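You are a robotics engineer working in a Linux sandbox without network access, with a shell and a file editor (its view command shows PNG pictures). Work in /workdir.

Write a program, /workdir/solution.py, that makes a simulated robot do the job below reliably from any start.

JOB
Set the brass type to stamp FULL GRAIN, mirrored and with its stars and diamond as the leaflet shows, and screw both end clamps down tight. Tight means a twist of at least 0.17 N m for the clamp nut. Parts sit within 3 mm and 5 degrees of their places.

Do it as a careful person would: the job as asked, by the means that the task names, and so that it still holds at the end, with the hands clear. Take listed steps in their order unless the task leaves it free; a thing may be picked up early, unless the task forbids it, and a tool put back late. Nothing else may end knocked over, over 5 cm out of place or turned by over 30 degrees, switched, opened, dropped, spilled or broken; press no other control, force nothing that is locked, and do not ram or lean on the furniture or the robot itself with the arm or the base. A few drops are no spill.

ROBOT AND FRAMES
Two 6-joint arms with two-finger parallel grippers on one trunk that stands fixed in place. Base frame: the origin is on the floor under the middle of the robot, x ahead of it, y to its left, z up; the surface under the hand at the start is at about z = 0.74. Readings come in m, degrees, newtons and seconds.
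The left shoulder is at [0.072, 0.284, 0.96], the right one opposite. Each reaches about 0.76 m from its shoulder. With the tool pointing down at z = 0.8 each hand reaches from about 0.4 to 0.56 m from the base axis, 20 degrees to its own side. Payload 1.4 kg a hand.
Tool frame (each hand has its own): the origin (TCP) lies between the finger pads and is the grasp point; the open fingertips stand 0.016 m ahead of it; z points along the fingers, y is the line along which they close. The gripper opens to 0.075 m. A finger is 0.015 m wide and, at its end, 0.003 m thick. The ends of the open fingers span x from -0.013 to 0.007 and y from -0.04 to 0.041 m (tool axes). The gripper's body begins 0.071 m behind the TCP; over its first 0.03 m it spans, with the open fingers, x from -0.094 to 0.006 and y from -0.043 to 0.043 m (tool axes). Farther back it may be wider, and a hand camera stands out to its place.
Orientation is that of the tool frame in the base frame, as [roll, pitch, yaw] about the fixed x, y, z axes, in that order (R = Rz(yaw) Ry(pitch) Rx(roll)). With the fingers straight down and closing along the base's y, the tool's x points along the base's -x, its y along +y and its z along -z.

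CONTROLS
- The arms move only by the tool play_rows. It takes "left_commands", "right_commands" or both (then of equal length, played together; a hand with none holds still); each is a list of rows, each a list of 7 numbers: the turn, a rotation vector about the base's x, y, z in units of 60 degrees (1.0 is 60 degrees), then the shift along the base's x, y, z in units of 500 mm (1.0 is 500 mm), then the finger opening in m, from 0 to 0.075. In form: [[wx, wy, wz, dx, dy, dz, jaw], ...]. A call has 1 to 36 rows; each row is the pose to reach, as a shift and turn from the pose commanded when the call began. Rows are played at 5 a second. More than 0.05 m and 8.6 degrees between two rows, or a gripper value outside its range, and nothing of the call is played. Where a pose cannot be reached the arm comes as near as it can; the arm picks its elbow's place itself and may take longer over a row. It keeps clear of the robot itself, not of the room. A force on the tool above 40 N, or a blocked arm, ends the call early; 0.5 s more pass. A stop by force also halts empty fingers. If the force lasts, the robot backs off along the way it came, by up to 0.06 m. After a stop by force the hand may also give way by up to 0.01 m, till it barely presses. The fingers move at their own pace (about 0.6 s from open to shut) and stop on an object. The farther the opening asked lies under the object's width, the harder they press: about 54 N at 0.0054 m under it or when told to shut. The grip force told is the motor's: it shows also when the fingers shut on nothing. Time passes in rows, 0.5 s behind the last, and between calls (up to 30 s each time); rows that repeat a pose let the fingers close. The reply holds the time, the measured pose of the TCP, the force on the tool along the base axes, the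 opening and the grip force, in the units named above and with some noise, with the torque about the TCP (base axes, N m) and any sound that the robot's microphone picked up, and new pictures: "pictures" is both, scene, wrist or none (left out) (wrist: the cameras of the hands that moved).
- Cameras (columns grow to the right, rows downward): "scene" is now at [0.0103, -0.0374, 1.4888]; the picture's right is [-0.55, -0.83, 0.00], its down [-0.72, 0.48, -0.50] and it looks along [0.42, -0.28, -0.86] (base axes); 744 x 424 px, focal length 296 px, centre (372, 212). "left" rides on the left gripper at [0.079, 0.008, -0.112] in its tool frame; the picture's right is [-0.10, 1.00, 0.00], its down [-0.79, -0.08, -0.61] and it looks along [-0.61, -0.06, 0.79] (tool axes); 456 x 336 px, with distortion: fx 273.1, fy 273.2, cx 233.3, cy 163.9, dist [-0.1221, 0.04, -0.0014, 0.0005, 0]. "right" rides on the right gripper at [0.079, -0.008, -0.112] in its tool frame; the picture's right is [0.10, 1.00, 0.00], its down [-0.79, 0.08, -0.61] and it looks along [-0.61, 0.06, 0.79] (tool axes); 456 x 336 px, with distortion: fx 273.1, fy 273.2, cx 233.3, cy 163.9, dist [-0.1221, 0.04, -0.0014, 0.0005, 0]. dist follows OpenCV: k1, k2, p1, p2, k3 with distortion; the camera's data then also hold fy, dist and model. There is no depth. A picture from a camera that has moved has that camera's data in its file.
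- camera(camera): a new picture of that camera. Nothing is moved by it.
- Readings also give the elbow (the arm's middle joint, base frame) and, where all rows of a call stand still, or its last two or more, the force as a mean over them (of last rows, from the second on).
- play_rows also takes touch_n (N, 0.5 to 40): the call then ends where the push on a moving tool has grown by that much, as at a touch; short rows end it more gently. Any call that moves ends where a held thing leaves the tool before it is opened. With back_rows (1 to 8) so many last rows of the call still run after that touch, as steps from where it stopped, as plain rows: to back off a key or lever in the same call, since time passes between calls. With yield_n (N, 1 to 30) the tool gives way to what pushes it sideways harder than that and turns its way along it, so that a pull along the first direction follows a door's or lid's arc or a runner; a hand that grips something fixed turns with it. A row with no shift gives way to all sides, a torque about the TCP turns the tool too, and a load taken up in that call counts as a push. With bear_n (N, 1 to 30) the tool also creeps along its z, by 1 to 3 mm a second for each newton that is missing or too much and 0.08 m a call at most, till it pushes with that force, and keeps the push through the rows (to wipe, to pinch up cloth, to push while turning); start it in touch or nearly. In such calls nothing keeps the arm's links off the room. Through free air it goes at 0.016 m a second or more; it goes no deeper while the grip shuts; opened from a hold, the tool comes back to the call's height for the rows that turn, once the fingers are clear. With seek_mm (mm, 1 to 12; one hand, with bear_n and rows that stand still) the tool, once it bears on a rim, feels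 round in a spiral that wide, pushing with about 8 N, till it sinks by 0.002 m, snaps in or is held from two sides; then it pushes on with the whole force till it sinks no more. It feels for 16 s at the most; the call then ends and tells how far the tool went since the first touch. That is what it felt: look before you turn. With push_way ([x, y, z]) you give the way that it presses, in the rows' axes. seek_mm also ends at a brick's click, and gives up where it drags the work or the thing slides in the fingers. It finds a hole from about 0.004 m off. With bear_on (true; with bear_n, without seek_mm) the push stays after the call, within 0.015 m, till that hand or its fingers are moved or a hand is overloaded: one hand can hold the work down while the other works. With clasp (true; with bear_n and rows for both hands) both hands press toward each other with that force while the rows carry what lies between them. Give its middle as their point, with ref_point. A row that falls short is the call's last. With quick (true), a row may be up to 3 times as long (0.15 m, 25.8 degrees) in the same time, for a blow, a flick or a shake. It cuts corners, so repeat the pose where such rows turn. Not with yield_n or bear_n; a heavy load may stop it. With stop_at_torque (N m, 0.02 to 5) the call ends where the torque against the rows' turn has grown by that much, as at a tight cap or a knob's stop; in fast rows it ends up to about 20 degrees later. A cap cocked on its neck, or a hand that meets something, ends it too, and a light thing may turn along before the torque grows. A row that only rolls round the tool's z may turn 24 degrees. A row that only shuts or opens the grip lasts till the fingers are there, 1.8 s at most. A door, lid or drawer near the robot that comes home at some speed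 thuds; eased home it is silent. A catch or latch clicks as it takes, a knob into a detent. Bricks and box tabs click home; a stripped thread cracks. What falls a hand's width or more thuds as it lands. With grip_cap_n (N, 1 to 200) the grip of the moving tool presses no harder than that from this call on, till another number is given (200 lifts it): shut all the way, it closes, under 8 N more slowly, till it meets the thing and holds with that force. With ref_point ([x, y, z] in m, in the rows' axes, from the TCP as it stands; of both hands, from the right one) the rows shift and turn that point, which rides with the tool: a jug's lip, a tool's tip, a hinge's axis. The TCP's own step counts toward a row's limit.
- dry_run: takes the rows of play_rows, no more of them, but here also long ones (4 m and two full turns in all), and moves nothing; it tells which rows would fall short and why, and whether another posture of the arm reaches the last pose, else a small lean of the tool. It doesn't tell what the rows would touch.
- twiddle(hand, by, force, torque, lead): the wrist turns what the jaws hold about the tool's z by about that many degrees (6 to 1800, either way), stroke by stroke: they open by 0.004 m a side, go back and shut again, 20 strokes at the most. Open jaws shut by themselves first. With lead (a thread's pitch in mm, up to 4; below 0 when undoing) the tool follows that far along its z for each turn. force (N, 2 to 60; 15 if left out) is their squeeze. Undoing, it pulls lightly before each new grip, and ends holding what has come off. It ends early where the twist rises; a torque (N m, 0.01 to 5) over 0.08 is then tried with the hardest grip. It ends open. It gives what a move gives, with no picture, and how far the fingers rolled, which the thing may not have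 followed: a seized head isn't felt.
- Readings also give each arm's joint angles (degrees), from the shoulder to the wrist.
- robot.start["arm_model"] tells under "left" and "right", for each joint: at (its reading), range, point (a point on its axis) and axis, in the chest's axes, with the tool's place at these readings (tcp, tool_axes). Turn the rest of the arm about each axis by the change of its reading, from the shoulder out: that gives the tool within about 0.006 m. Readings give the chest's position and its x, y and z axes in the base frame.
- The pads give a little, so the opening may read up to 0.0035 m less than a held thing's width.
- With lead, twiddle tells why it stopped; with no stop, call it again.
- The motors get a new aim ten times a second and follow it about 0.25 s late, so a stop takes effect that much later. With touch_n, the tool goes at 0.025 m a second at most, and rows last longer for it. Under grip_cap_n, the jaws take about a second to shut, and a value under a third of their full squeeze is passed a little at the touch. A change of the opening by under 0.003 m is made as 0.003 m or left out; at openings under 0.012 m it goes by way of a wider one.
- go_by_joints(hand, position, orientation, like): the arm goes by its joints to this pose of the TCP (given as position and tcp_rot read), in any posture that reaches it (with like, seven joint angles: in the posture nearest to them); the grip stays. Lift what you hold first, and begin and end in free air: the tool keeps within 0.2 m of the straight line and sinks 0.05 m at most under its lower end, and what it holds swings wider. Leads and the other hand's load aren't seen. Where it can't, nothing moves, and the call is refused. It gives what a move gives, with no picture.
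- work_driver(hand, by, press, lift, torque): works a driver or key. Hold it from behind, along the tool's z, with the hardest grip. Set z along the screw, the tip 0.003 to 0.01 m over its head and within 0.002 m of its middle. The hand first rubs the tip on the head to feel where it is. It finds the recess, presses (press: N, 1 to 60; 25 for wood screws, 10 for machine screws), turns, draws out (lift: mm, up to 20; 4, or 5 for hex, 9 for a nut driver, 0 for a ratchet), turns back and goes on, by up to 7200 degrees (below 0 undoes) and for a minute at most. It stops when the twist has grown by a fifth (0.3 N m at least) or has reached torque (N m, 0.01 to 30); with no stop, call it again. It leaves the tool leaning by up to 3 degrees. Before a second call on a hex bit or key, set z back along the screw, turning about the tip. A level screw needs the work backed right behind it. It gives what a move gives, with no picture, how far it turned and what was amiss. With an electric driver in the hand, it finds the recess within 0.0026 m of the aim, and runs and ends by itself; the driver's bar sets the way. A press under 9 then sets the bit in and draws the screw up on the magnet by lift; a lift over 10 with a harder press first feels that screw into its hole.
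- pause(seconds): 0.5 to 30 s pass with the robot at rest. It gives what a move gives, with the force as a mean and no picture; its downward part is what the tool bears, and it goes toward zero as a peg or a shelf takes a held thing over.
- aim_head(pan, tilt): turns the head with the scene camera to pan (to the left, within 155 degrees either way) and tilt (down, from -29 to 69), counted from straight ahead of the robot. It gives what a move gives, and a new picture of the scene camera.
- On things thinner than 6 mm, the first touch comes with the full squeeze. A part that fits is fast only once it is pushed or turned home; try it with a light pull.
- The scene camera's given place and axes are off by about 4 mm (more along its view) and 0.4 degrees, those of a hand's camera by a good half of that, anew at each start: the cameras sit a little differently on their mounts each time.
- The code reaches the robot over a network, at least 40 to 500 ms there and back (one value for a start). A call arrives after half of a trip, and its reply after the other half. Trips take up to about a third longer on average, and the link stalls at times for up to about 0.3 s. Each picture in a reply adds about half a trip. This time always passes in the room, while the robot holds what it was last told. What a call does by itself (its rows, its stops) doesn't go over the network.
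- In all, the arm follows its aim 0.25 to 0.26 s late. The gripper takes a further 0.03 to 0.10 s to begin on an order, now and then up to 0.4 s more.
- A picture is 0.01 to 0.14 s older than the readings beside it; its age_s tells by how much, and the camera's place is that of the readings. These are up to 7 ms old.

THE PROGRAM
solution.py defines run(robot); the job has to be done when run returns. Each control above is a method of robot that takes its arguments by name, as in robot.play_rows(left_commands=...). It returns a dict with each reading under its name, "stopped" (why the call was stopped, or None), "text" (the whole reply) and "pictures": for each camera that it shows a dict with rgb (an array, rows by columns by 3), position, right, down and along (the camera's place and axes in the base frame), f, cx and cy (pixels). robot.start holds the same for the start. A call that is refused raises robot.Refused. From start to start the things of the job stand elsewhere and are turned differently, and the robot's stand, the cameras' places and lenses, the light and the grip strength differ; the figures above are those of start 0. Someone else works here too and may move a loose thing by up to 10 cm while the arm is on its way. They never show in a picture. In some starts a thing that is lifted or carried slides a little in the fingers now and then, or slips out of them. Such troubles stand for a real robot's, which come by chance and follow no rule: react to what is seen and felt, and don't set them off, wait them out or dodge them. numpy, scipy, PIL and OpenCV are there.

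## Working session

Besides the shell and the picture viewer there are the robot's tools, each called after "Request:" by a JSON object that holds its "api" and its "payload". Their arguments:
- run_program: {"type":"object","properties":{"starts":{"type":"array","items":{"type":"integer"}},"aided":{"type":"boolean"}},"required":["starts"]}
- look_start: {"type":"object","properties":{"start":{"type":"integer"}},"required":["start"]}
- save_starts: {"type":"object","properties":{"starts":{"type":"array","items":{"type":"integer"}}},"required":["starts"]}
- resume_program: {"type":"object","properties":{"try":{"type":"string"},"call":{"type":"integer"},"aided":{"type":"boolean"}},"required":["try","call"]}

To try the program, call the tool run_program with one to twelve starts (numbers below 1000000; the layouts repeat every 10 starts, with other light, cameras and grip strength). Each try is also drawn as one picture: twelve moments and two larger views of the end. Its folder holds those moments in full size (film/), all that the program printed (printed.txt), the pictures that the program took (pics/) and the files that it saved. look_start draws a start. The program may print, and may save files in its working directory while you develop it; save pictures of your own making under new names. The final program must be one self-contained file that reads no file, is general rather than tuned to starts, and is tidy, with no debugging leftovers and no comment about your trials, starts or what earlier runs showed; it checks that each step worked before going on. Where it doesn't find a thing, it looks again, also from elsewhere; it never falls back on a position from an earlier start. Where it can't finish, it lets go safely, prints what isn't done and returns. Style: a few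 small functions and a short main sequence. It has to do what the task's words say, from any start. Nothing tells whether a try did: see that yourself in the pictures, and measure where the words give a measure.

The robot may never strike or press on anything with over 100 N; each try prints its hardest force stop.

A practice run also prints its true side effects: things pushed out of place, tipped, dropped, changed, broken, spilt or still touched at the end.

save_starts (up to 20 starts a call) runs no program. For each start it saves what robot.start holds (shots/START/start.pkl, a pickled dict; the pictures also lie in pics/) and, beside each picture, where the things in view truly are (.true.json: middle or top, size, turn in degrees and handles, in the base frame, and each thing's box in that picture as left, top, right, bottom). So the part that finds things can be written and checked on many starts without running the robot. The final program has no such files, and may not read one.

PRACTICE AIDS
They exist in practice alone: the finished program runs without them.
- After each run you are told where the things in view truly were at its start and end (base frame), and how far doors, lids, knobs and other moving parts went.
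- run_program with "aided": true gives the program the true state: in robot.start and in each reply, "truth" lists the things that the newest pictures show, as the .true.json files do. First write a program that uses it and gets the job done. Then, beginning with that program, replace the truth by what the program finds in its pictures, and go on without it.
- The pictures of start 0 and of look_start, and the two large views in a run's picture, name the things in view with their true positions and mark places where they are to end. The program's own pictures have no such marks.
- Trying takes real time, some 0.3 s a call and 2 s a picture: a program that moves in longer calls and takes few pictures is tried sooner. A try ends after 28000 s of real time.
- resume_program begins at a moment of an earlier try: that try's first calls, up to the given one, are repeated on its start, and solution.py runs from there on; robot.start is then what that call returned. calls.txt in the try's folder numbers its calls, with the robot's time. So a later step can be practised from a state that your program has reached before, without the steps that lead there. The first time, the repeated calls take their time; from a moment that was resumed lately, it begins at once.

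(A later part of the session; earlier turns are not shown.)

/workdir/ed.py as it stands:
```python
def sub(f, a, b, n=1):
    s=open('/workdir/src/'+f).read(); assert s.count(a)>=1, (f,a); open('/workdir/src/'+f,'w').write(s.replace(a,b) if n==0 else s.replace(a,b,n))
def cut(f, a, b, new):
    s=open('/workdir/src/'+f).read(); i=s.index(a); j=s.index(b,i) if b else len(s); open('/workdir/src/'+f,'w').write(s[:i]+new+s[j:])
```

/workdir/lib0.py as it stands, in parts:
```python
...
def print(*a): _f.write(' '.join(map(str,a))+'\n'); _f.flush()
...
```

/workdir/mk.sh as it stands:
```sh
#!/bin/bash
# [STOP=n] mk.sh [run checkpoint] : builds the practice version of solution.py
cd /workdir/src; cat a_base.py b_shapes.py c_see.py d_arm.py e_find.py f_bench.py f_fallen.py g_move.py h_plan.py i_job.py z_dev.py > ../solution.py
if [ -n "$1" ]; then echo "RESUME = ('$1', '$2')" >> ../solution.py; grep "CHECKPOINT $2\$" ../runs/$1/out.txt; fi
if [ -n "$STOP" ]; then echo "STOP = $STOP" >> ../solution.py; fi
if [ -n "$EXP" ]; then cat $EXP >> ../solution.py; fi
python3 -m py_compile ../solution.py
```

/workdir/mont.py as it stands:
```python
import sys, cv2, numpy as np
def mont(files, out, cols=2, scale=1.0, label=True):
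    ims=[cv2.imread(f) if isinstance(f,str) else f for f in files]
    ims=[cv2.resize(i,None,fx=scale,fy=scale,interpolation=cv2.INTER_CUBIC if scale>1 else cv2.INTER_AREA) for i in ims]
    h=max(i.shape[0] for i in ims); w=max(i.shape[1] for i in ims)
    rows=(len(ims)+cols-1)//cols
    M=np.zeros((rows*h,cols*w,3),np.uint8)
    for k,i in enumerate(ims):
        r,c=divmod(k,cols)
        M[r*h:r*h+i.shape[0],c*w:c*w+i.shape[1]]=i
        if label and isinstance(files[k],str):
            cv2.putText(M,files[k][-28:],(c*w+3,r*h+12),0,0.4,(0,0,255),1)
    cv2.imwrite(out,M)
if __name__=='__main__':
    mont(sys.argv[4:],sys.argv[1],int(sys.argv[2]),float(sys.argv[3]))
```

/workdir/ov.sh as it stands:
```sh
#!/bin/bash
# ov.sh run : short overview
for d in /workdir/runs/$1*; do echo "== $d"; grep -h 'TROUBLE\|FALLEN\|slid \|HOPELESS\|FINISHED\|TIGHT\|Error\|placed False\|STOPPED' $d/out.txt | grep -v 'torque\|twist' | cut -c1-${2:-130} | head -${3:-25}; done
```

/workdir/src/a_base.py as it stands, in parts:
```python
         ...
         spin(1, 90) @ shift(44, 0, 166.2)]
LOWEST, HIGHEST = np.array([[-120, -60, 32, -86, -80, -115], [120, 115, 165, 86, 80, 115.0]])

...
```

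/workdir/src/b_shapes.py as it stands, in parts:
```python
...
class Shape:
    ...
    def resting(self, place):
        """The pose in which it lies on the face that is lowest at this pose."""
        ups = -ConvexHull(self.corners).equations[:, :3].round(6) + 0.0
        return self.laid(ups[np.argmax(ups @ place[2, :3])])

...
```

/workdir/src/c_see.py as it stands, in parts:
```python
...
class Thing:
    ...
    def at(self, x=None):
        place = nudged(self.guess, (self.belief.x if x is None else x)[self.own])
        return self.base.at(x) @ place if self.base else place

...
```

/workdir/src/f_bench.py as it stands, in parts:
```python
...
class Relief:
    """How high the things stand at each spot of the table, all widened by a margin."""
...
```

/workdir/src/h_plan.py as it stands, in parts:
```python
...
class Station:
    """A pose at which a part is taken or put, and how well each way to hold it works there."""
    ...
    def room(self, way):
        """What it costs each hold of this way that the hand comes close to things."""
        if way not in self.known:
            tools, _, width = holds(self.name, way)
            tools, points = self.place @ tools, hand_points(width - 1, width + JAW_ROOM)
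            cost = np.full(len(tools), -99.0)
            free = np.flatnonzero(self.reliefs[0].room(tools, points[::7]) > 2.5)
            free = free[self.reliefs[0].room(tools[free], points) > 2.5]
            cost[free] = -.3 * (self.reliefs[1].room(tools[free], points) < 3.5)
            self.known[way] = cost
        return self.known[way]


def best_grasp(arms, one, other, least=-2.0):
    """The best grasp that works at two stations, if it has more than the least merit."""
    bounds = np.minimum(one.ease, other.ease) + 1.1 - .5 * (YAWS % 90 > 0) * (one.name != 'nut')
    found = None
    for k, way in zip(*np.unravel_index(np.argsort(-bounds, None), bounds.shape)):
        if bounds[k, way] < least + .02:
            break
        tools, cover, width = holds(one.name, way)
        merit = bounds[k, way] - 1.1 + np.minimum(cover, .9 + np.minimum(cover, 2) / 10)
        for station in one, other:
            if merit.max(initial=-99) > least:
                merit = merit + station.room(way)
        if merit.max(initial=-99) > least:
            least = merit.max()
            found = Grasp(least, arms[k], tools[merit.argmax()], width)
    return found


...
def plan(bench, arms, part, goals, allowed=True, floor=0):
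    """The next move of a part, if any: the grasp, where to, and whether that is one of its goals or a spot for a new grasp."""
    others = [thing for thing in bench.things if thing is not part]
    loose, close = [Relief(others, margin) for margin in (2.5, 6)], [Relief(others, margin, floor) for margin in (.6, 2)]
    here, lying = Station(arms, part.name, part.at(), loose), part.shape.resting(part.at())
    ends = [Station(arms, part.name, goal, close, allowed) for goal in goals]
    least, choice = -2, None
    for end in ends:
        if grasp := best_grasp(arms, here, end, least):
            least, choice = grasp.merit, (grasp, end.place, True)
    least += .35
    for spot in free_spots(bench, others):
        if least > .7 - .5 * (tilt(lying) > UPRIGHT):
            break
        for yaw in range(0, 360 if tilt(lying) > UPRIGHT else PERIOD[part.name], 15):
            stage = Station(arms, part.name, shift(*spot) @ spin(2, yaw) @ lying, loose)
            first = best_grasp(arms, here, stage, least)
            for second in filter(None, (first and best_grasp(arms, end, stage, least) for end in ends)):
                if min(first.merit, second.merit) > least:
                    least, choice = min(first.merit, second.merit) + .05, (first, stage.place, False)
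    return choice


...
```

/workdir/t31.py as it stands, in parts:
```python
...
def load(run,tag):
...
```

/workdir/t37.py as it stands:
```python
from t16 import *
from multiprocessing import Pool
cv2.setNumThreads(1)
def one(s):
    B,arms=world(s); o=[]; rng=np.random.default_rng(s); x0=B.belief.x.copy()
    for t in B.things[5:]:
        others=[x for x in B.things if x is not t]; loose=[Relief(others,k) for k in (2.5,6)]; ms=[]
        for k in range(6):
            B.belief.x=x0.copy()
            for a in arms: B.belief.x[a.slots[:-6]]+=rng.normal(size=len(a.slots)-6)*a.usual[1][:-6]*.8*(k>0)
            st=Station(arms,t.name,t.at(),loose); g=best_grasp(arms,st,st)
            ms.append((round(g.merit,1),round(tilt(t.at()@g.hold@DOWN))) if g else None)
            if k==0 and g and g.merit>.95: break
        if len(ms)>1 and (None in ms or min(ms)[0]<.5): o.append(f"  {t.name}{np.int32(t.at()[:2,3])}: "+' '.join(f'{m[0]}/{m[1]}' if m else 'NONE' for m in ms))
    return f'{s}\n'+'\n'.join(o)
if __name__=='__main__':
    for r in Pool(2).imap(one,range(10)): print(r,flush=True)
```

```bash
cd /workdir && python3 - <<'E'
from ed import *
sub('h_plan.py',"""            cost = np.full(len(tools), -99.0)
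            free = np.flatnonzero(self.reliefs[0].room(tools, points[::7]) > 2.5)
            free = free[self.reliefs[0].room(tools[free], points) > 2.5]
            cost[free] = -.3 * (self.reliefs[1].room(tools[free], points) < 3.5)
            self.known[way] = cost
""","""            cost = np.full(len(tools), -99.0)
            free = np.flatnonzero(self.reliefs[0].room(tools, points[::7]) > 2.5)
            for relief, room, toll in zip(self.reliefs[::-1], (3.5, 2.5, 2.5), (0, -.3, -1.2)):
                clear = relief.room(tools[free], points) > room
                cost[free[clear]], free = toll, free[~clear]
            self.known[way] = cost
""")
sub('h_plan.py',"""    here, lying = Station(arms, part.name, part.at(), loose), part.shape.resting(part.at())""",
"""    here, lying = Station(arms, part.name, part.at(), [Relief(others, .6), *loose]), part.shape.resting(part.at())""")
sub('h_plan.py',"least, choice = -2, None","least, choice = -2.5, None")
sub('h_plan.py',"def best_grasp(arms, one, other, least=-2.0):","def best_grasp(arms, one, other, least):")
E
./mk.sh; sed -i 's/loose=\[Relief(others,k) for k in (2.5,6)\]/loose=[Relief(others,k) for k in (.6,2.5,6)]/; s/best_grasp(arms,st,st)/best_grasp(arms,st,st,-2.5)/; s/range(6)/range(16)/' t37.py; python3 t37.py | grep '/-\|NONE\|-1\.' | cut -c1-200; time python3 t18.py all | cut -c1-330
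```

```text
  N[695 -74]: -0.4/48 -0.4/48 -0.5/48 -0.7/48 -0.5/48 -0.6/48 NONE -0.9/48 -0.4/48 -0.7/48 -0.4/48 -0.4/48 -0.4/48 -0.4/48 -0.6/48 -1.1/48
  I[ 720 -214]: -0.6/52 -0.4/44 -0.7/52 -0.6/52 -0.4/40 -0.5/44 -0.5/52 -0.9/52 -0.8/44 -0.6/44 -0.9/52 -1.1/44 -0.9/52 -0.6/52 -0.4/44 -0.5/44
  L[ 730 -244]: -0.3/48 -0.3/48 -2.2/52 -0.1/48 -0.1/48 NONE -0.3/48 0.0/48 -0.4/48 -0.2/48 -0.4/48 -0.4/48 -0.5/48 -0.2/48 0.1/48 0.2/48
0 17s star:r0(1.0) F:r0(1.1)r-4(1.0) U:r0(1.1)r-4(1.0) L:r8(0.9) L:r0(1.0) diamond:r12(0.4) G:r0(1.0) R:r0(1.0) A:r0(1.1)r-4(1.0) I:r12(0.3) N:r0(1.0) star:r8(0.9) clamp:r12(1.1)r-4(0.4) clamp:r24(0.8)r0(0.7) nut:r0(0.4) r30@0 nut:r0(1.1) r30@0
1 22s star:l20(0.9) F:l24(0.8)r4(0.9) U:r8(1.0) L:r12(0.8) L:r24(1.0)r12(0.8) diamond:r20(0.9)r16(0.4) G:r0(1.1)l12(0.9) R:l-12(0.5) A:l8(1.0) I:l16(0.1) N:r32(0.5) star:r16(0.9)l12(0.7) clamp:l20(0.3) clamp:r40s15(0.4)l24(0.4) nut:l0(1.1)r0(1.1) r30@0 nut:r28(1.0)l0(1.1) l29@0
2 20s star:l44(0.7) F:l28(0.6) U:r32(0.4)l28(0.7) L:r16(1.1)r0(1.0) L:r32(0.9)r4(1.0) diamond:r4(0.5) G:r16(1.0)r8(1.0) R:l12(1.0) A:r20(1.0)l8(1.0) I:r20(0.1) N:l24(0.7) star:r24(0.5) clamp:l0(1.1)r-8(0.4) clamp:l0(0.1) nut:l0(1.1)r0(1.1) r29@0 nut:l0(1.1) l30@0
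3 23s star:l36(0.7) F:r24(0.6) U:r28(0.7) L:r28(0.4) L:r40(0.2) diamond:r0(1.1)l24(0.3) G:l24(0.7) R:r24(1.0)l20(0.8) A:r40(0.8)l16(0.9) I:r36(0.4)l-12(0.2) N:r48s45(-0.1)l12(0.9) star:r44s30(-0.1)l0(0.7) clamp:l-8(1.1)r24(0.4) clamp:l24(0.4) nut:r0(0.6) r28@14 nut:l0(1.1) l28@14
4 8s star:r0(1.0) F:r0(1.1)r0(1.0) U:r0(1.1)r0(1.0) L:r0(1.1)r0(1.0) L:r0(1.0) diamond:r0(0.6) G:r0(1.0) R:r0(1.0) A:r0(1.0) I:r-12(0.4) N:r0(1.0) star:r-16(0.5) clamp:r36(0.9)r-4(0.4) clamp:r0(0.7) nut:r0(1.1) r30@0 nut:r0(1.1) r30@0
5 20s star:r48s30(0.2)r4(1.0) F:r24(1.0)r4(1.0) U:l0(1.1)r8(1.0) L:r0(1.1)r12(0.8) L:r12(0.8) diamond:r16(0.4) G:r28(0.7) R:r40s45(0.3)l-16(0.5) A:l8(1.0) I:r28(-0.0) N:r28(0.6) star:r24(0.7)l12(0.7) clamp:l0(1.1)r24(0.4) clamp:l28(1.0)l-8(0.4) nut:r0(1.1) r30@0 nut:l0(1.1) l29@0
6 20s star:l36(0.1) F:r28(1.0)r4(0.9) U:r24(1.0)r8(1.0) L:l16(1.1)r12(0.8) L:r16(0.7) diamond:l24(0.3) G:l12(0.9) R:r36(0.9)l8(1.0) A:r4(0.7)l8(1.0) I:r44(-0.4)l16(0.1) N:r0(1.1)l12(0.9) star:r36(0.4) clamp:l20(0.3) clamp:r36(0.9)l-8(0.5) nut:r0(1.1) r30@0 nut:l0(1.1) l30@0
7 18s star:r28(0.9) F:r40(0.8)r8(0.9) U:r12(0.9) L:l32(0.9)r16(0.7) L:r16(0.6) diamond:l24(0.3) G:r20(1.0)l12(0.9) R:l8(1.0) A:r0(1.1)l8(1.0) I:l24(0.1) N:l12(0.9) star:l20(0.6) clamp:l24(0.2) clamp:l28(0.3) nut:r0(1.1) r30@0 nut:l0(1.1) l30@0
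8 22s star:r36s-45(0.3)r4(1.0) F:r8(0.9) U:r20(1.0)r8(0.9) L:l0(1.1)r12(0.8) L:r48(-0.3)l8(0.7) diamond:r16(0.3) G:l28(1.0)l12(0.9) R:r0(1.1)l8(1.0) A:r40(0.8)l8(1.0) I:r28(-0.0) N:r32(0.5) star:l12(0.7) clamp:l20(0.3) clamp:l20(1.0)l-8(0.5) nut:l32(0.9)r0(1.1) r30@0 nut:l0(1.1) l30@0
9 16s star:r28(1.0)r8(1.0) F:r8(0.9) U:r32(0.5) L:l20(0.6) L:r16(0.7) diamond:l28(0.0) G:r36(0.5) R:r28(1.0)l8(1.0) A:l8(1.0) I:r0s-45(0.6)l16(0.1) N:r32(0.5) star:r36(0.4) clamp:l24(0.0) clamp:l-8(0.5) nut:l20(1.0)r0(1.1) r30@0 nut:l0(1.1) l30@0
real	1m39.886s
user	2m58.885s
sys	0m1.008s
```

```bash
cd /workdir && python3 - <<'E'
from ed import *
sub('a_base.py',"[-120, -60, 32, ","[-120, -60, 26, ")
E
./mk.sh; sed -i 's/range(16)/range(30)/' t37.py; python3 t37.py | grep '/-\|NONE\|-1\.' | sed 's#/[0-9]*##g' | cut -c1-220
```

```text
(no output)
```

```bash
cd /workdir && python3 t37.py | sed 's#/[0-9]*##g' | cut -c1-220
```

```text
0

1
  clamp[625 -45]: 0.8 0.8 0.8 0.8 0.4 0.8 0.8 0.8 0.8 0.8 0.7 0.8 0.8 0.8 0.9 0.8 0.8 0.5 0.8 0.8 0.8 0.8 0.8 0.8 0.8 0.8 0.8 0.8 0.8 0.8
2

3
  N[695 -74]: -0.4 -0.4 -0.9 -0.4 -0.4 -0.4 -0.4 -0.4 -0.2 -0.4 -0.4 -0.1 -0.4 -0.4 -0.7 -0.4 -0.4 -0.4 -0.1 -0.2 -0.4 -0.4 -0.3 -0.5 -0.4 -0.5 -0.2 -0.3 -0.4 -0.4
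  star[646  -3]: -0.4 0.1 -0.2 0.0 -0.3 -0.4 -0.4 0.1 0.2 -0.3 -0.4 -0.4 -0.3 0.1 -0.4 0.1 -0.4 0.0 -0.0 -0.3 -0.2 0.1 -0.1 -0.4 -0.4 -0.4 -0.1 0.1 -0.4 -0.0
4

5
  star[ 730 -314]: 0.2 0.2 0.4 0.2 0.2 0.2 0.2 0.2 0.2 0.1 0.4 0.2 0.2 0.2 0.2 0.2 0.2 0.2 0.2 0.2 0.2 0.2 0.2 0.2 0.1 0.2 0.2 0.2 0.2 0.2
  R[619   3]: 0.4 0.4 0.3 0.3 0.8 0.8 0.3 0.3 0.3 0.8 0.4 0.8 0.5 0.7 0.3 0.7 0.3 0.4 0.3 0.3 0.3 0.8 0.6 0.7 0.4 0.6 0.3 0.4 0.4 0.3
6
  star[617  22]: 0.5 0.8 0.4 0.7 0.8 0.3 0.8 0.3 0.5 0.6 0.5 0.3 0.3 0.4 0.3 0.8 0.3 0.7 0.3 0.3 0.8 0.7 0.3 0.3 0.8 0.7 0.7 0.8 0.3 0.8
  I[ 720 -214]: -0.4 -0.4 -0.2 -0.4 -0.2 -0.4 -0.5 -0.5 -0.4 -0.5 -0.4 -0.5 -0.5 -0.6 -0.6 -0.4 -0.4 -0.4 -0.1 -0.6 -0.2 -0.8 -0.4 -0.4 -0.4 -0.4 -0.2 -0.4 -0.5 -0.4
7

8
  star[644 -81]: 0.4 0.5 0.4 0.6 0.6 0.6 0.4 0.7 0.6 0.4 0.4 0.6 0.6 0.6 0.7 0.5 0.4 0.4 0.4 0.7 0.4 0.4 0.7 0.7 0.3 0.4 0.8 0.4 0.6 0.4
  L[ 730 -244]: 0.0 0.4 0.0 -2.1 -0.4 0.2 -0.2 0.1 -2.1 0.1 0.1 -0.2 -2.1 0.2 0.2 -0.3 0.2 0.0 -0.1 0.0 -0.0 -2.1 0.2 -0.1 0.0 0.2 0.0 -0.1 -2.1 0.1
9
```

Request:
{"api": "run_program", "payload": {"starts": [38,35,34,33], "aided": true}}

```text
start 38: the program ran to its end; ended at 1376 s after 645 calls; force stops 8, the hardest at 40 N; side effects: none; picture: runs/040_start38/film.png
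truly, at the start (base frame, m): star type middle [0.644, -0.081, 0.752], turned -28.0 degrees; letter f type middle [0.389, -0.01, 0.752], turned 156.0 degrees; letter u type middle [0.534, -0.035, 0.752], turned 103.0 degrees; letter l type middle [0.566, 0.192, 0.752], turned 153.0 degrees; diamond type middle [0.374, -0.223, 0.752], turned 24.0 degrees; letter g type middle [0.565, 0.009, 0.752], turned 46.0 degrees; letter r type middle [0.512, -0.39, 0.752], turned 53.0 degrees; letter a type middle [0.67, -0.124, 0.752], turned -3.0 degrees; letter i type middle [0.378, -0.356, 0.752], turned -178.0 degrees; letter n type middle [0.584, -0.324, 0.752], turned -143.0 degrees; star type middle [0.339, -0.111, 0.752], turned -118.0 degrees; end clamp middle [0.365, -0.053, 0.757], turned 10.0 degrees; end clamp middle [0.57, 0.082, 0.757], turned 68.0 degrees; clamp nut middle [0.628, 0.078, 0.751], turned -68.0 degrees; clamp nut middle [0.395, 0.052, 0.751], turned -172.0 degrees; letter o type middle [0.438, -0.184, 0.761], turned -90.0 degrees
truly, at the end (base frame, m): star type middle [0.47, 0.102, 0.786], turned 90.0 degrees; letter f type middle [0.47, -0.029, 0.786], turned -90.0 degrees; letter u type middle [0.47, -0.015, 0.786], turned -90.0 degrees; letter l type middle [0.47, -0.002, 0.786], turned -90.0 degrees; letter l type middle [0.47, 0.011, 0.786], turned -90.0 degrees; diamond type middle [0.47, 0.022, 0.786], turned 90.0 degrees; letter g type middle [0.47, 0.034, 0.786], turned -90.0 degrees; letter r type middle [0.47, 0.05, 0.786], turned -90.0 degrees; letter a type middle [0.47, 0.066, 0.786], turned -90.0 degrees; letter i type middle [0.47, 0.078, 0.786], turned -90.0 degrees; letter n type middle [0.47, 0.089, 0.786], turned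 -90.0 degrees; star type middle [0.47, -0.041, 0.786], turned -90.0 degrees; end clamp middle [0.47, -0.075, 0.769], turned -90.0 degrees; end clamp middle [0.57, 0.082, 0.757], turned 68.0 degrees; clamp nut middle [0.628, 0.078, 0.751], turned -68.0 degrees; clamp nut middle [0.395, 0.052, 0.751], turned -172.0 degrees
Not set in the holder: clamp, nut, nut; stopped in row 5 (left hand): the force on the tool passed its limit at 40 N (the readings are from after the stop); the commanded pose is now the measured one.

start 35: the program ran to its end; ended at 2440 s after 1053 calls; force stops 0; side effects: none; picture: runs/040_start35/film.png
truly, at the start (base frame, m): letter f type middle [0.618, -0.285, 0.752], turned -20.0 degrees; letter u type middle [0.27, -0.109, 0.752], turned 11.0 degrees; letter l type middle [0.354, -0.109, 0.752], turned 88.0 degrees; letter l type middle [0.544, -0.336, 0.752], turned -155.0 degrees; diamond type middle [0.389, -0.007, 0.752], turned 54.0 degrees; letter g type middle [0.547, 0.012, 0.752], turned -124.0 degrees; letter r type middle [0.619, 0.003, 0.752], turned 175.0 degrees; letter a type middle [0.4, -0.073, 0.752], turned -89.0 degrees; letter i type middle [0.364, -0.229, 0.752], turned 123.0 degrees; letter n type middle [0.374, -0.281, 0.752], turned 146.0 degrees; star type middle [0.623, -0.237, 0.752], turned 78.0 degrees; end clamp middle [0.463, 0.262, 0.757], turned 162.0 degrees; end clamp middle [0.591, 0.08, 0.757], turned -66.0 degrees; clamp nut middle [0.393, 0.079, 0.751], turned -24.0 degrees; clamp nut middle [0.318, -0.032, 0.751], turned 54.0 degrees; letter o type middle [0.438, -0.184, 0.761], turned -90.0 degrees
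truly, at the end (base frame, m): star type middle [0.47, -0.043, 0.786], turned 90.0 degrees; letter f type middle [0.47, -0.03, 0.786], turned -90.0 degrees; letter u type middle [0.47, -0.017, 0.786], turned -90.0 degrees; letter l type middle [0.47, 0.011, 0.786], turned -90.0 degrees; letter l type middle [0.47, -0.003, 0.786], turned -90.0 degrees; diamond type middle [0.47, 0.022, 0.786], turned 90.0 degrees; letter g type middle [0.47, 0.035, 0.786], turned -90.0 degrees; letter r type middle [0.47, 0.05, 0.786], turned -90.0 degrees; letter a type middle [0.47, 0.066, 0.786], turned -90.0 degrees; letter i type middle [0.47, 0.078, 0.786], turned 90.0 degrees; letter n type middle [0.47, 0.089, 0.786], turned 90.0 degrees; star type middle [0.47, 0.103, 0.786], turned 90.0 degrees; end clamp middle [0.47, -0.076, 0.769], turned -90.0 degrees; end clamp middle [0.469, 0.135, 0.769], turned 90.0 degrees; clamp nut middle [0.47, 0.147, 0.769], turned 55.0 degrees; clamp nut middle [0.47, -0.088, 0.769], turned -44.0 degrees

start 34: the program ran to its end; ended at 1706 s after 768 calls; force stops 0; side effects: none; picture: runs/040_start34/film.png
truly, at the start (base frame, m): star type middle [0.085, -0.542, 0.752], turned 28.0 degrees; letter u type middle [0.354, -0.408, 0.752], turned -67.0 degrees; letter l type middle [0.354, -0.194, 0.752], turned -22.0 degrees; letter l type middle [0.243, -0.213, 0.752], turned 112.0 degrees; diamond type middle [0.359, -0.516, 0.752], turned 163.0 degrees; letter g type middle [0.428, -0.475, 0.752], turned 60.0 degrees; letter r type middle [0.564, -0.356, 0.752], turned -86.0 degrees; letter a type middle [0.284, -0.299, 0.752], turned -139.0 degrees; letter i type middle [0.231, -0.33, 0.752], turned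 40.0 degrees; star type middle [0.223, -0.166, 0.752], turned 174.0 degrees; end clamp middle [0.656, -0.111, 0.757], turned 43.0 degrees; end clamp middle [0.445, -0.354, 0.757], turned -3.0 degrees; clamp nut middle [0.5, -0.294, 0.751], turned -175.0 degrees; clamp nut middle [0.51, -0.098, 0.751], turned 47.0 degrees; letter o type middle [0.19, -0.401, 0.761], turned -133.0 degrees; letter e type middle [0.28, -0.485, 0.761], turned -133.0 degrees
truly, at the end (base frame, m): star type middle [0.441, -0.224, 0.786], turned -135.0 degrees; letter f type middle [0.346, -0.318, 0.786], turned -135.0 degrees; letter u type middle [0.356, -0.309, 0.786], turned -135.0 degrees; letter l type middle [0.375, -0.29, 0.786], turned -135.0 degrees; letter l type middle [0.366, -0.299, 0.786], turned -135.0 degrees; diamond type middle [0.383, -0.282, 0.786], turned -135.0 degrees; letter g type middle [0.392, -0.273, 0.786], turned -135.0 degrees; letter r type middle [0.403, -0.263, 0.786], turned -135.0 degrees; letter a type middle [0.414, -0.251, 0.786], turned -135.0 degrees; letter i type middle [0.422, -0.242, 0.786], turned 45.0 degrees; letter n type middle [0.431, -0.234, 0.786], turned 45.0 degrees; star type middle [0.337, -0.327, 0.786], turned -135.0 degrees; end clamp middle [0.463, -0.202, 0.769], turned 45.0 degrees; end clamp middle [0.314, -0.35, 0.769], turned -136.0 degrees; clamp nut middle [0.306, -0.359, 0.769], turned 31.0 degrees; clamp nut middle [0.472, -0.193, 0.769], turned 76.0 degrees

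start 33: the program ran to its end; ended at 1931 s after 814 calls; force stops 0; side effects: none; picture: runs/040_start33/film.png
truly, at the start (base frame, m): star type middle [0.611, 0.107, 0.752], turned -45.0 degrees; letter f type middle [0.353, -0.252, 0.752], turned 140.0 degrees; letter u type middle [0.353, -0.18, 0.752], turned 128.0 degrees; letter l type middle [0.416, 0.015, 0.752], turned 135.0 degrees; letter l type middle [0.597, 0.032, 0.752], turned -156.0 degrees; diamond type middle [0.493, -0.338, 0.752], turned -80.0 degrees; letter g type middle [0.336, -0.067, 0.752], turned 25.0 degrees; letter r type middle [0.567, -0.033, 0.752], turned 8.0 degrees; letter a type middle [0.694, -0.236, 0.752], turned -83.0 degrees; letter i type middle [0.672, -0.297, 0.752], turned 120.0 degrees; letter n type middle [0.695, -0.074, 0.752], turned 55.0 degrees; star type middle [0.646, -0.003, 0.752], turned 96.0 degrees; end clamp middle [0.466, 0.336, 0.757], turned -126.0 degrees; end clamp middle [0.429, 0.173, 0.757], turned -151.0 degrees; clamp nut middle [0.449, 0.067, 0.751], turned -95.0 degrees; clamp nut middle [0.465, 0.253, 0.751], turned 9.0 degrees
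truly, at the end (base frame, m): star type middle [0.52, 0.102, 0.786], turned 89.0 degrees; letter f type middle [0.52, -0.029, 0.786], turned -90.0 degrees; letter l type middle [0.52, 0.011, 0.786], turned -90.0 degrees; letter l type middle [0.52, -0.002, 0.786], turned -90.0 degrees; letter g type middle [0.52, 0.034, 0.786], turned -90.0 degrees; letter r type middle [0.52, 0.05, 0.786], turned -90.0 degrees; letter a type middle [0.52, 0.066, 0.786], turned -90.0 degrees; letter n type middle [0.52, 0.089, 0.786], turned 90.0 degrees; end clamp middle [0.47, 0.315, 0.751], turned -163.0 degrees; end clamp middle [0.52, -0.075, 0.769], turned -90.0 degrees; clamp nut middle [0.449, 0.067, 0.751], turned -95.0 degrees; clamp nut middle [0.465, 0.253, 0.751], turned 9.0 degrees; painted tab middle [0.482, 0.438, 0.757], turned -85.0 degrees; painted tab middle [0.482, 0.476, 0.757], turned -81.0 degrees; painted tab middle [0.482, 0.514, 0.757], turned -84.0 degrees; painted tab middle [0.482, 0.552, 0.757], turned -98.0 degrees
Not set in the holder: clamp, nut, nut; clamp not found.
```

```bash
cd /workdir && ./ov.sh 039
```

```text
== /workdir/runs/039*grep: /workdir/runs/039*/out.txt: No such file or directory
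```

```bash
cd /workdir && ./ov.sh 040 110 16; awk -F'[][]' '$2>=600 && $2<=630' runs/040_start38/out.txt | grep -v 'look [a-z]* [0-9.]*s *\(holder\)\? *$' | cut -c1-150
```

```text
== /workdir/runs/040_start33
[64] FALLEN N 0.9454664 [700.65 -75.54 740.  ] [0. 0. 1.] 53.546522362514324
[555]   STOPPED play_rows stopped in row 1 (left hand): the held thing left the tool; the commanded pose is no
[555] TROUBLE the part slipped out of the fingers
[568] FALLEN clamp 0.23552217 [471.7  329.07 747.41] [ 0.32 -0.56  0.76] -170.1110592814342
[581] FALLEN clamp 0.3304598 [471.89 332.41 748.57] [-0.09 -0.86  0.49] -168.038326551221
[591] FALLEN clamp 0.6068855 [471.64 334.17 752.92] [-0.02 -0.99  0.17] -164.24439147734986
[810] HOPELESS clamp not found
== /workdir/runs/040_start34
[36] FALLEN nut 0.11363221 [ 436.91 -357.22  761.27] [ 0.41 -0.   -0.91] 77.5471424736585
[57] TROUBLE the star is not where it was
[139]   STOPPED play_rows stopped in row 1 (right hand): the held thing left the tool; the commanded pose is n
[139] TROUBLE the part slipped out of the fingers
[155] FALLEN U 0.95720756 [ 305.5  -151.78  747.  ] [1. 0. 0.] 87.6181754493227
[630] TIGHT 0.36 18.0
[761] TIGHT 0.33 18.0
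[764] FINISHED
== /workdir/runs/040_start35
[273] TROUBLE no hand can move the diamond
[276] TROUBLE no hand can move the diamond
[279] TROUBLE no hand can move the diamond
[390] TROUBLE the diamond does not go down into its place
[431] TROUBLE no hand can move the G
[774] TROUBLE the nut is not where it was
[906] TIGHT 0.35 18.0
[1046] TIGHT 0.33 18.0
[1049] FINISHED
== /workdir/runs/040_start38
[58] FALLEN L 0.9656389 [ 731.37 -235.27  740.  ] [0. 0. 1.] 119.04851207003446
[554] TROUBLE the clamp is not where it was
[620]   STOPPED play_rows stopped in row 13 (left hand): the force on the tool passed its limit at 40 N (the r
[620] TROUBLE stopped in row 13 (left hand): the force on the tool passed its limit at 40 N (the readings are 
[625]   STOPPED play_rows stopped in row 1 (left hand): the force on the tool passed its limit at 40 N (the re
[625] TROUBLE stopped in row 1 (left hand): the force on the tool passed its limit at 40 N (the readings are f
[632]   STOPPED play_rows stopped in row 4 (left hand): the force on the tool passed its limit at 40 N (the re
[632] TROUBLE stopped in row 4 (left hand): the force on the tool passed its limit at 40 N (the readings are f
[633]   STOPPED play_rows stopped in row 2 (left hand): the force on the tool passed its limit at 40 N (the re
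[633] TROUBLE stopped in row 2 (left hand): the force on the tool passed its limit at 40 N (the readings are f
[635]   STOPPED play_rows stopped in row 5 (left hand): the force on the tool passed its limit at 40 N (the re
[635] TROUBLE stopped in row 5 (left hand): the force on the tool passed its limit at 40 N (the readings are f
[637]   STOPPED play_rows stopped in row 3 (left hand): the force on the tool passed its limit at 40 N (the re
[637] TROUBLE stopped in row 3 (left hand): the force on the tool passed its limit at 40 N (the readings are f
[639]   STOPPED play_rows stopped in row 5 (left hand): the force on the tool passed its limit at 40 N (the re
[639] TROUBLE stopped in row 5 (left hand): the force on the tool passed its limit at 40 N (the readings are f
[601] look left 0.5s holder? star?(-0.8,5.8,-0.1,y1,t1/0) F?(-1.2,6.3,-0.1,y1,t1/0) U?(-0.8,5.6,0.0,y1,t1/0) L?(-1.2,6.4,-0.1,y1,t0/0)
[601] align [-2.03 -2.53 -1.59 -0.35  0.34 -0.18]
[603] look left 0.5s holder? star?(-0.8,5.8,-0.1,y1,t1/0) F?(-1.2,6.3,-0.1,y1,t1/0) U?(-0.8,5.6,0.0,y1,t1/0)
[603] align [-0.08 -0.47  0.72  0.06  0.07 -0.15]
[604] align [ 5.81 -1.83  0.76  0.22 -0.15  0.06]
[606] align [ 1.56 -0.98 -2.21 -0.2   0.18 -0.01]
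[608] align [ 2.92  1.21  1.39  0.3  -0.25 -0.07]
[610] align [ 1.4  -0.08 -0.43 -0.24 -0.19 -0.19]
[612] align [ 0.35 -1.2  -2.67 -0.35  0.04 -0.09]
[614] align [ 0.69  0.3   1.44  0.22 -0.11 -0.09]
[615] down [  0.37  -0.45 -12.29   0.    -0.08  -0.08] [3.8, -3.8, 4.7]
[618] placed None [ 0.  0.  0. -0.  0. -0.]
[618] CHECKPOINT 13
[618] PLAN clamp left merit 1.06 width 4 tilt 16 16 [-23.    -9.47  26.88] [  25.   -100.     -0.34   -0.11   -0.1    89.4 ]
[620]   STOPPED play_rows stopped in row 13 (left hand): the force on the tool passed its limit at 40 N (the readings are from after the stop); the co
[620] TROUBLE stopped in row 13 (left hand): the force on the tool passed its limit at 40 N (the readings are from after the stop); the commanded pose
[620] CHECKPOINT t620
[623] look left 0.8s holder -nut
[623] PLAN clamp left merit 1.06 width 4 tilt 16 16 [-23.    -9.47  26.88] [  25.   -100.     -0.35   -0.11   -0.1    89.4 ]
[625]   STOPPED play_rows stopped in row 1 (left hand): the force on the tool passed its limit at 40 N (the readings are from after the stop); the com
[625] TROUBLE stopped in row 1 (left hand): the force on the tool passed its limit at 40 N (the readings are from after the stop); the commanded pose 
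[625] CHECKPOINT t625
[628] look left 2.9s holder? nut?(-1.5,8.0,-0.2,y-7,t0/0) clamp?(-2.5,8.6,-0.1,y0,t0/0)
[628] PLAN clamp left merit 1.06 width 4 tilt 16 16 [-23.    -9.47  26.88] [  25.   -100.     -0.35   -0.11   -0.1    89.41]
```

View /workdir/runs/040_start38/film.png

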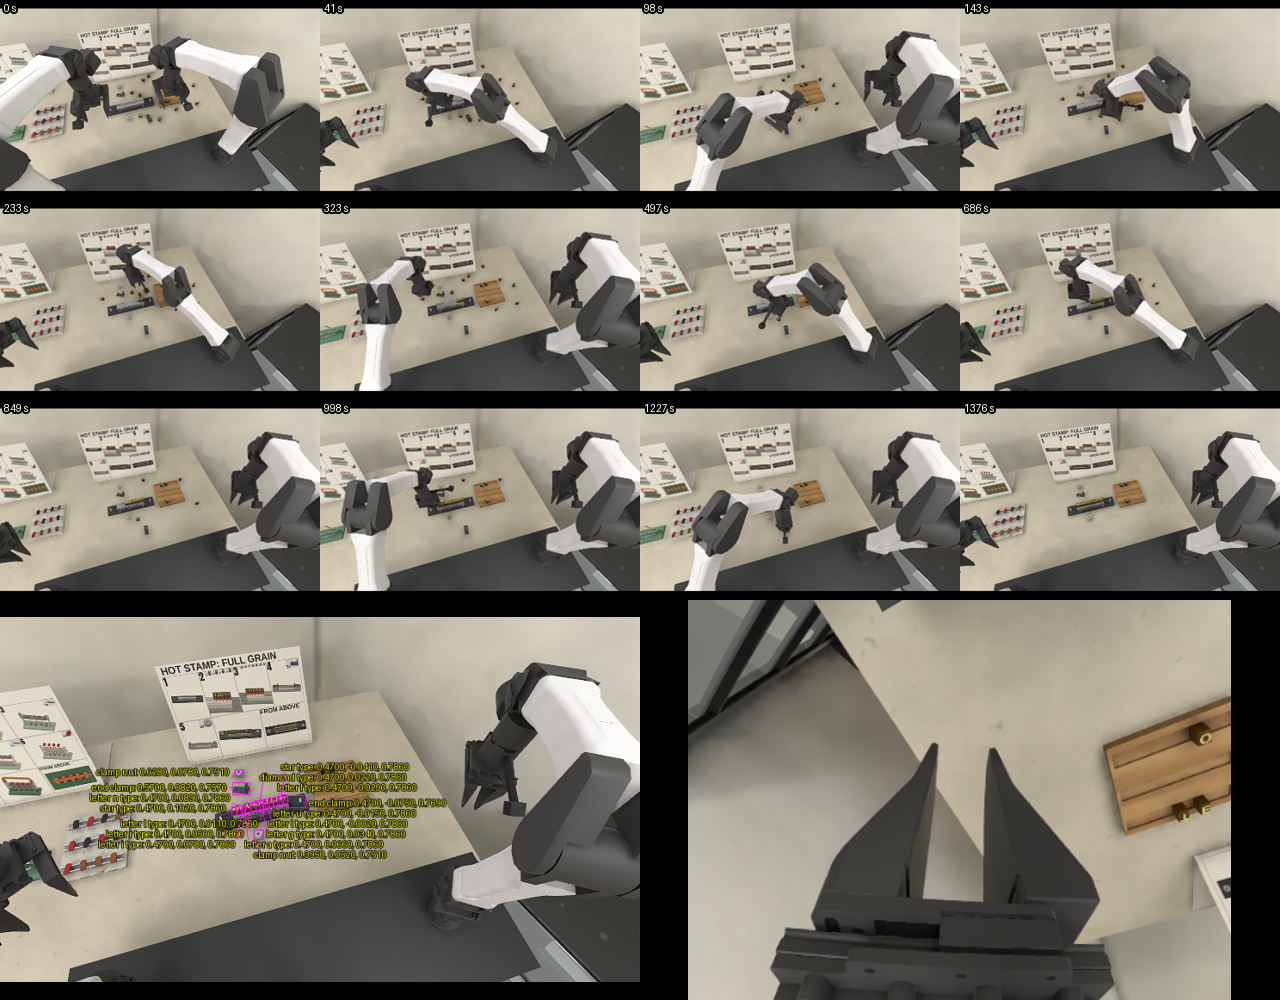

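```bash
cd /workdir && cat > t39.py <<'E'
import pickle,sys,numpy as np
calls=pickle.load(open(f'/workdir/runs/{sys.argv[1]}/calls.pkl','rb')); a,b=map(int,sys.argv[2:4])
for i,(n,k,r) in enumerate(calls[a:b],a):
    if n=='play_rows':
        s=[x for x in k if x.endswith('_commands')][0][:-9]; rows=np.array(k[s+'_commands'])
        print(i,s[0],len(rows),np.int32(rows[-1,3:6]*500),np.int32(np.multiply(r[s+'_position'],1000)),r[s+'_tcp_rot'],np.int32(r[s+'_joint angles']),r[s+'_contact_force'],round(r[s+'_opening']*1000,1),(r['stopped'] or '')[:18])
E
python3 t39.py 040_start38 615 640; python3 mont.py v/a.png 2 0.7 runs/040_start38/o0623.jpg runs/040_start38/o0628.jpg runs/040_start38/o0601.jpg runs/040_start38/o0618.jpg
```

```text
615 l 24 [0 0 0] [466 -64 799] [178.8, 19.8, 91.1] [ 41  67   0  41  57  76 -46] [3.8, -3.8, 4.7] 20.8 
616 l 2 [0 0 0] [467 -65 797] [178.6, 20.0, 91.2] [ 41  67   0  41  56  76 -45] [3.9, -3.2, -0.1] 31.9 
617 l 4 [ 0  0 29] [468 -65 828] [178.5, 20.1, 91.2] [ 40  66   0  35  62  76 -45] [-6.1, 3.6, 0.3] 31.9 
619 l 1 [0 0 8] [467 -65 834] [178.6, 20.0, 91.2] [ 40  67   0  33  64  76 -45] [-0.1, 0.0, -1.1] 14.9 
620 l 13 [119 105   3] [573  45 816] [-177.7, 21.5, 158.8] [25 74  0 23 60 89  4] [-4.4, 1.2, -2.1] 14.9 stopped in row 13 
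621 l 2 [0 0 0] [574  45 819] [-177.5, 22.4, 158.9] [25 72  0 27 57 89  4] [5.2, -2.3, 0.9] 25.9 
622 l 4 [ 6 -2 30] [581  41 849] [-177.3, 25.6, 159.0] [25 69  0 26 58 89  4] [4.9, -2.5, -0.1] 25.9 
624 l 1 [  3   0 -24] [585  40 829] [-177.1, 25.5, 159.8] [25 71  0 26 55 89  5] [-3.6, 0.8, 0.3] 14.9 
625 l 1 [ 0  0 -5] [563  51 786] [-178.1, 17.8, 159.4] [25 77  0 24 60 89  5] [-4.2, 2.1, -2.7] 14.9 stopped in row 1 (
626 l 2 [0 0 0] [564  50 789] [-178.0, 18.6, 159.4] [25 75  0 27 58 89  5] [4.4, -1.7, -1.3] 25.9 
627 l 5 [ 8 -3 31] [573  46 821] [-177.7, 21.9, 159.6] [25 72  0 25 59 89  5] [5.6, -2.8, 0.3] 25.9 
629 l 1 [11 -4  3] [583  42 818] [-177.4, 24.0, 160.0] [25 74  0 23 57 89  5] [-31.3, 15.6, -6.9] 14.9 
630 l 1 [ 2 -1  7] [580  43 820] [-177.3, 23.4, 160.1] [25 73  0 24 58 89  5] [-3.2, 1.4, 0.6] 14.9 
632 l 16 [ -8   4 -19] [563  50 786] [-178.0, 17.9, 159.8] [25 77  0 24 60 89  5] [4.3, -1.8, -1.1] 14.9 stopped in row 4 (
633 l 2 [0 0 0] [558  53 778] [-178.1, 16.2, 159.7] [25 78  0 23 61 89  5] [4.6, -2.4, 0.0] 25.9 stopped in row 2 (
634 l 2 [0 0 0] [557  53 777] [-178.1, 16.2, 159.7] [25 77  0 26 60 89  5] [4.3, -2.2, -1.4] 37.0 
635 l 5 [ 9 -4 31] [558  54 794] [-178.1, 16.7, 159.8] [25 75  0 25 62 89  5] [4.3, -3.0, -0.5] 37.0 stopped in row 5 (
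636 l 2 [0 0 0] [561  52 796] [-178.0, 17.4, 159.8] [25 76  0 23 62 89  5] [-11.4, 5.1, -0.3] 47.8 
637 l 5 [ 8 -3 31] [550  58 788] [-178.3, 14.3, 159.7] [25 77  0 23 64 89  5] [3.5, -2.4, -0.2] 47.8 stopped in row 3 (
638 l 2 [0 0 0] [549  58 787] [-178.3, 14.4, 159.7] [25 76  0 25 63 89  5] [3.7, -1.9, -1.5] 58.9 
639 l 5 [ 8 -3 31] [549  59 799] [-178.3, 14.6, 159.7] [25 74  0 25 64 89  5] [5.1, -2.2, -2.0] 58.9 stopped in row 5 (
```

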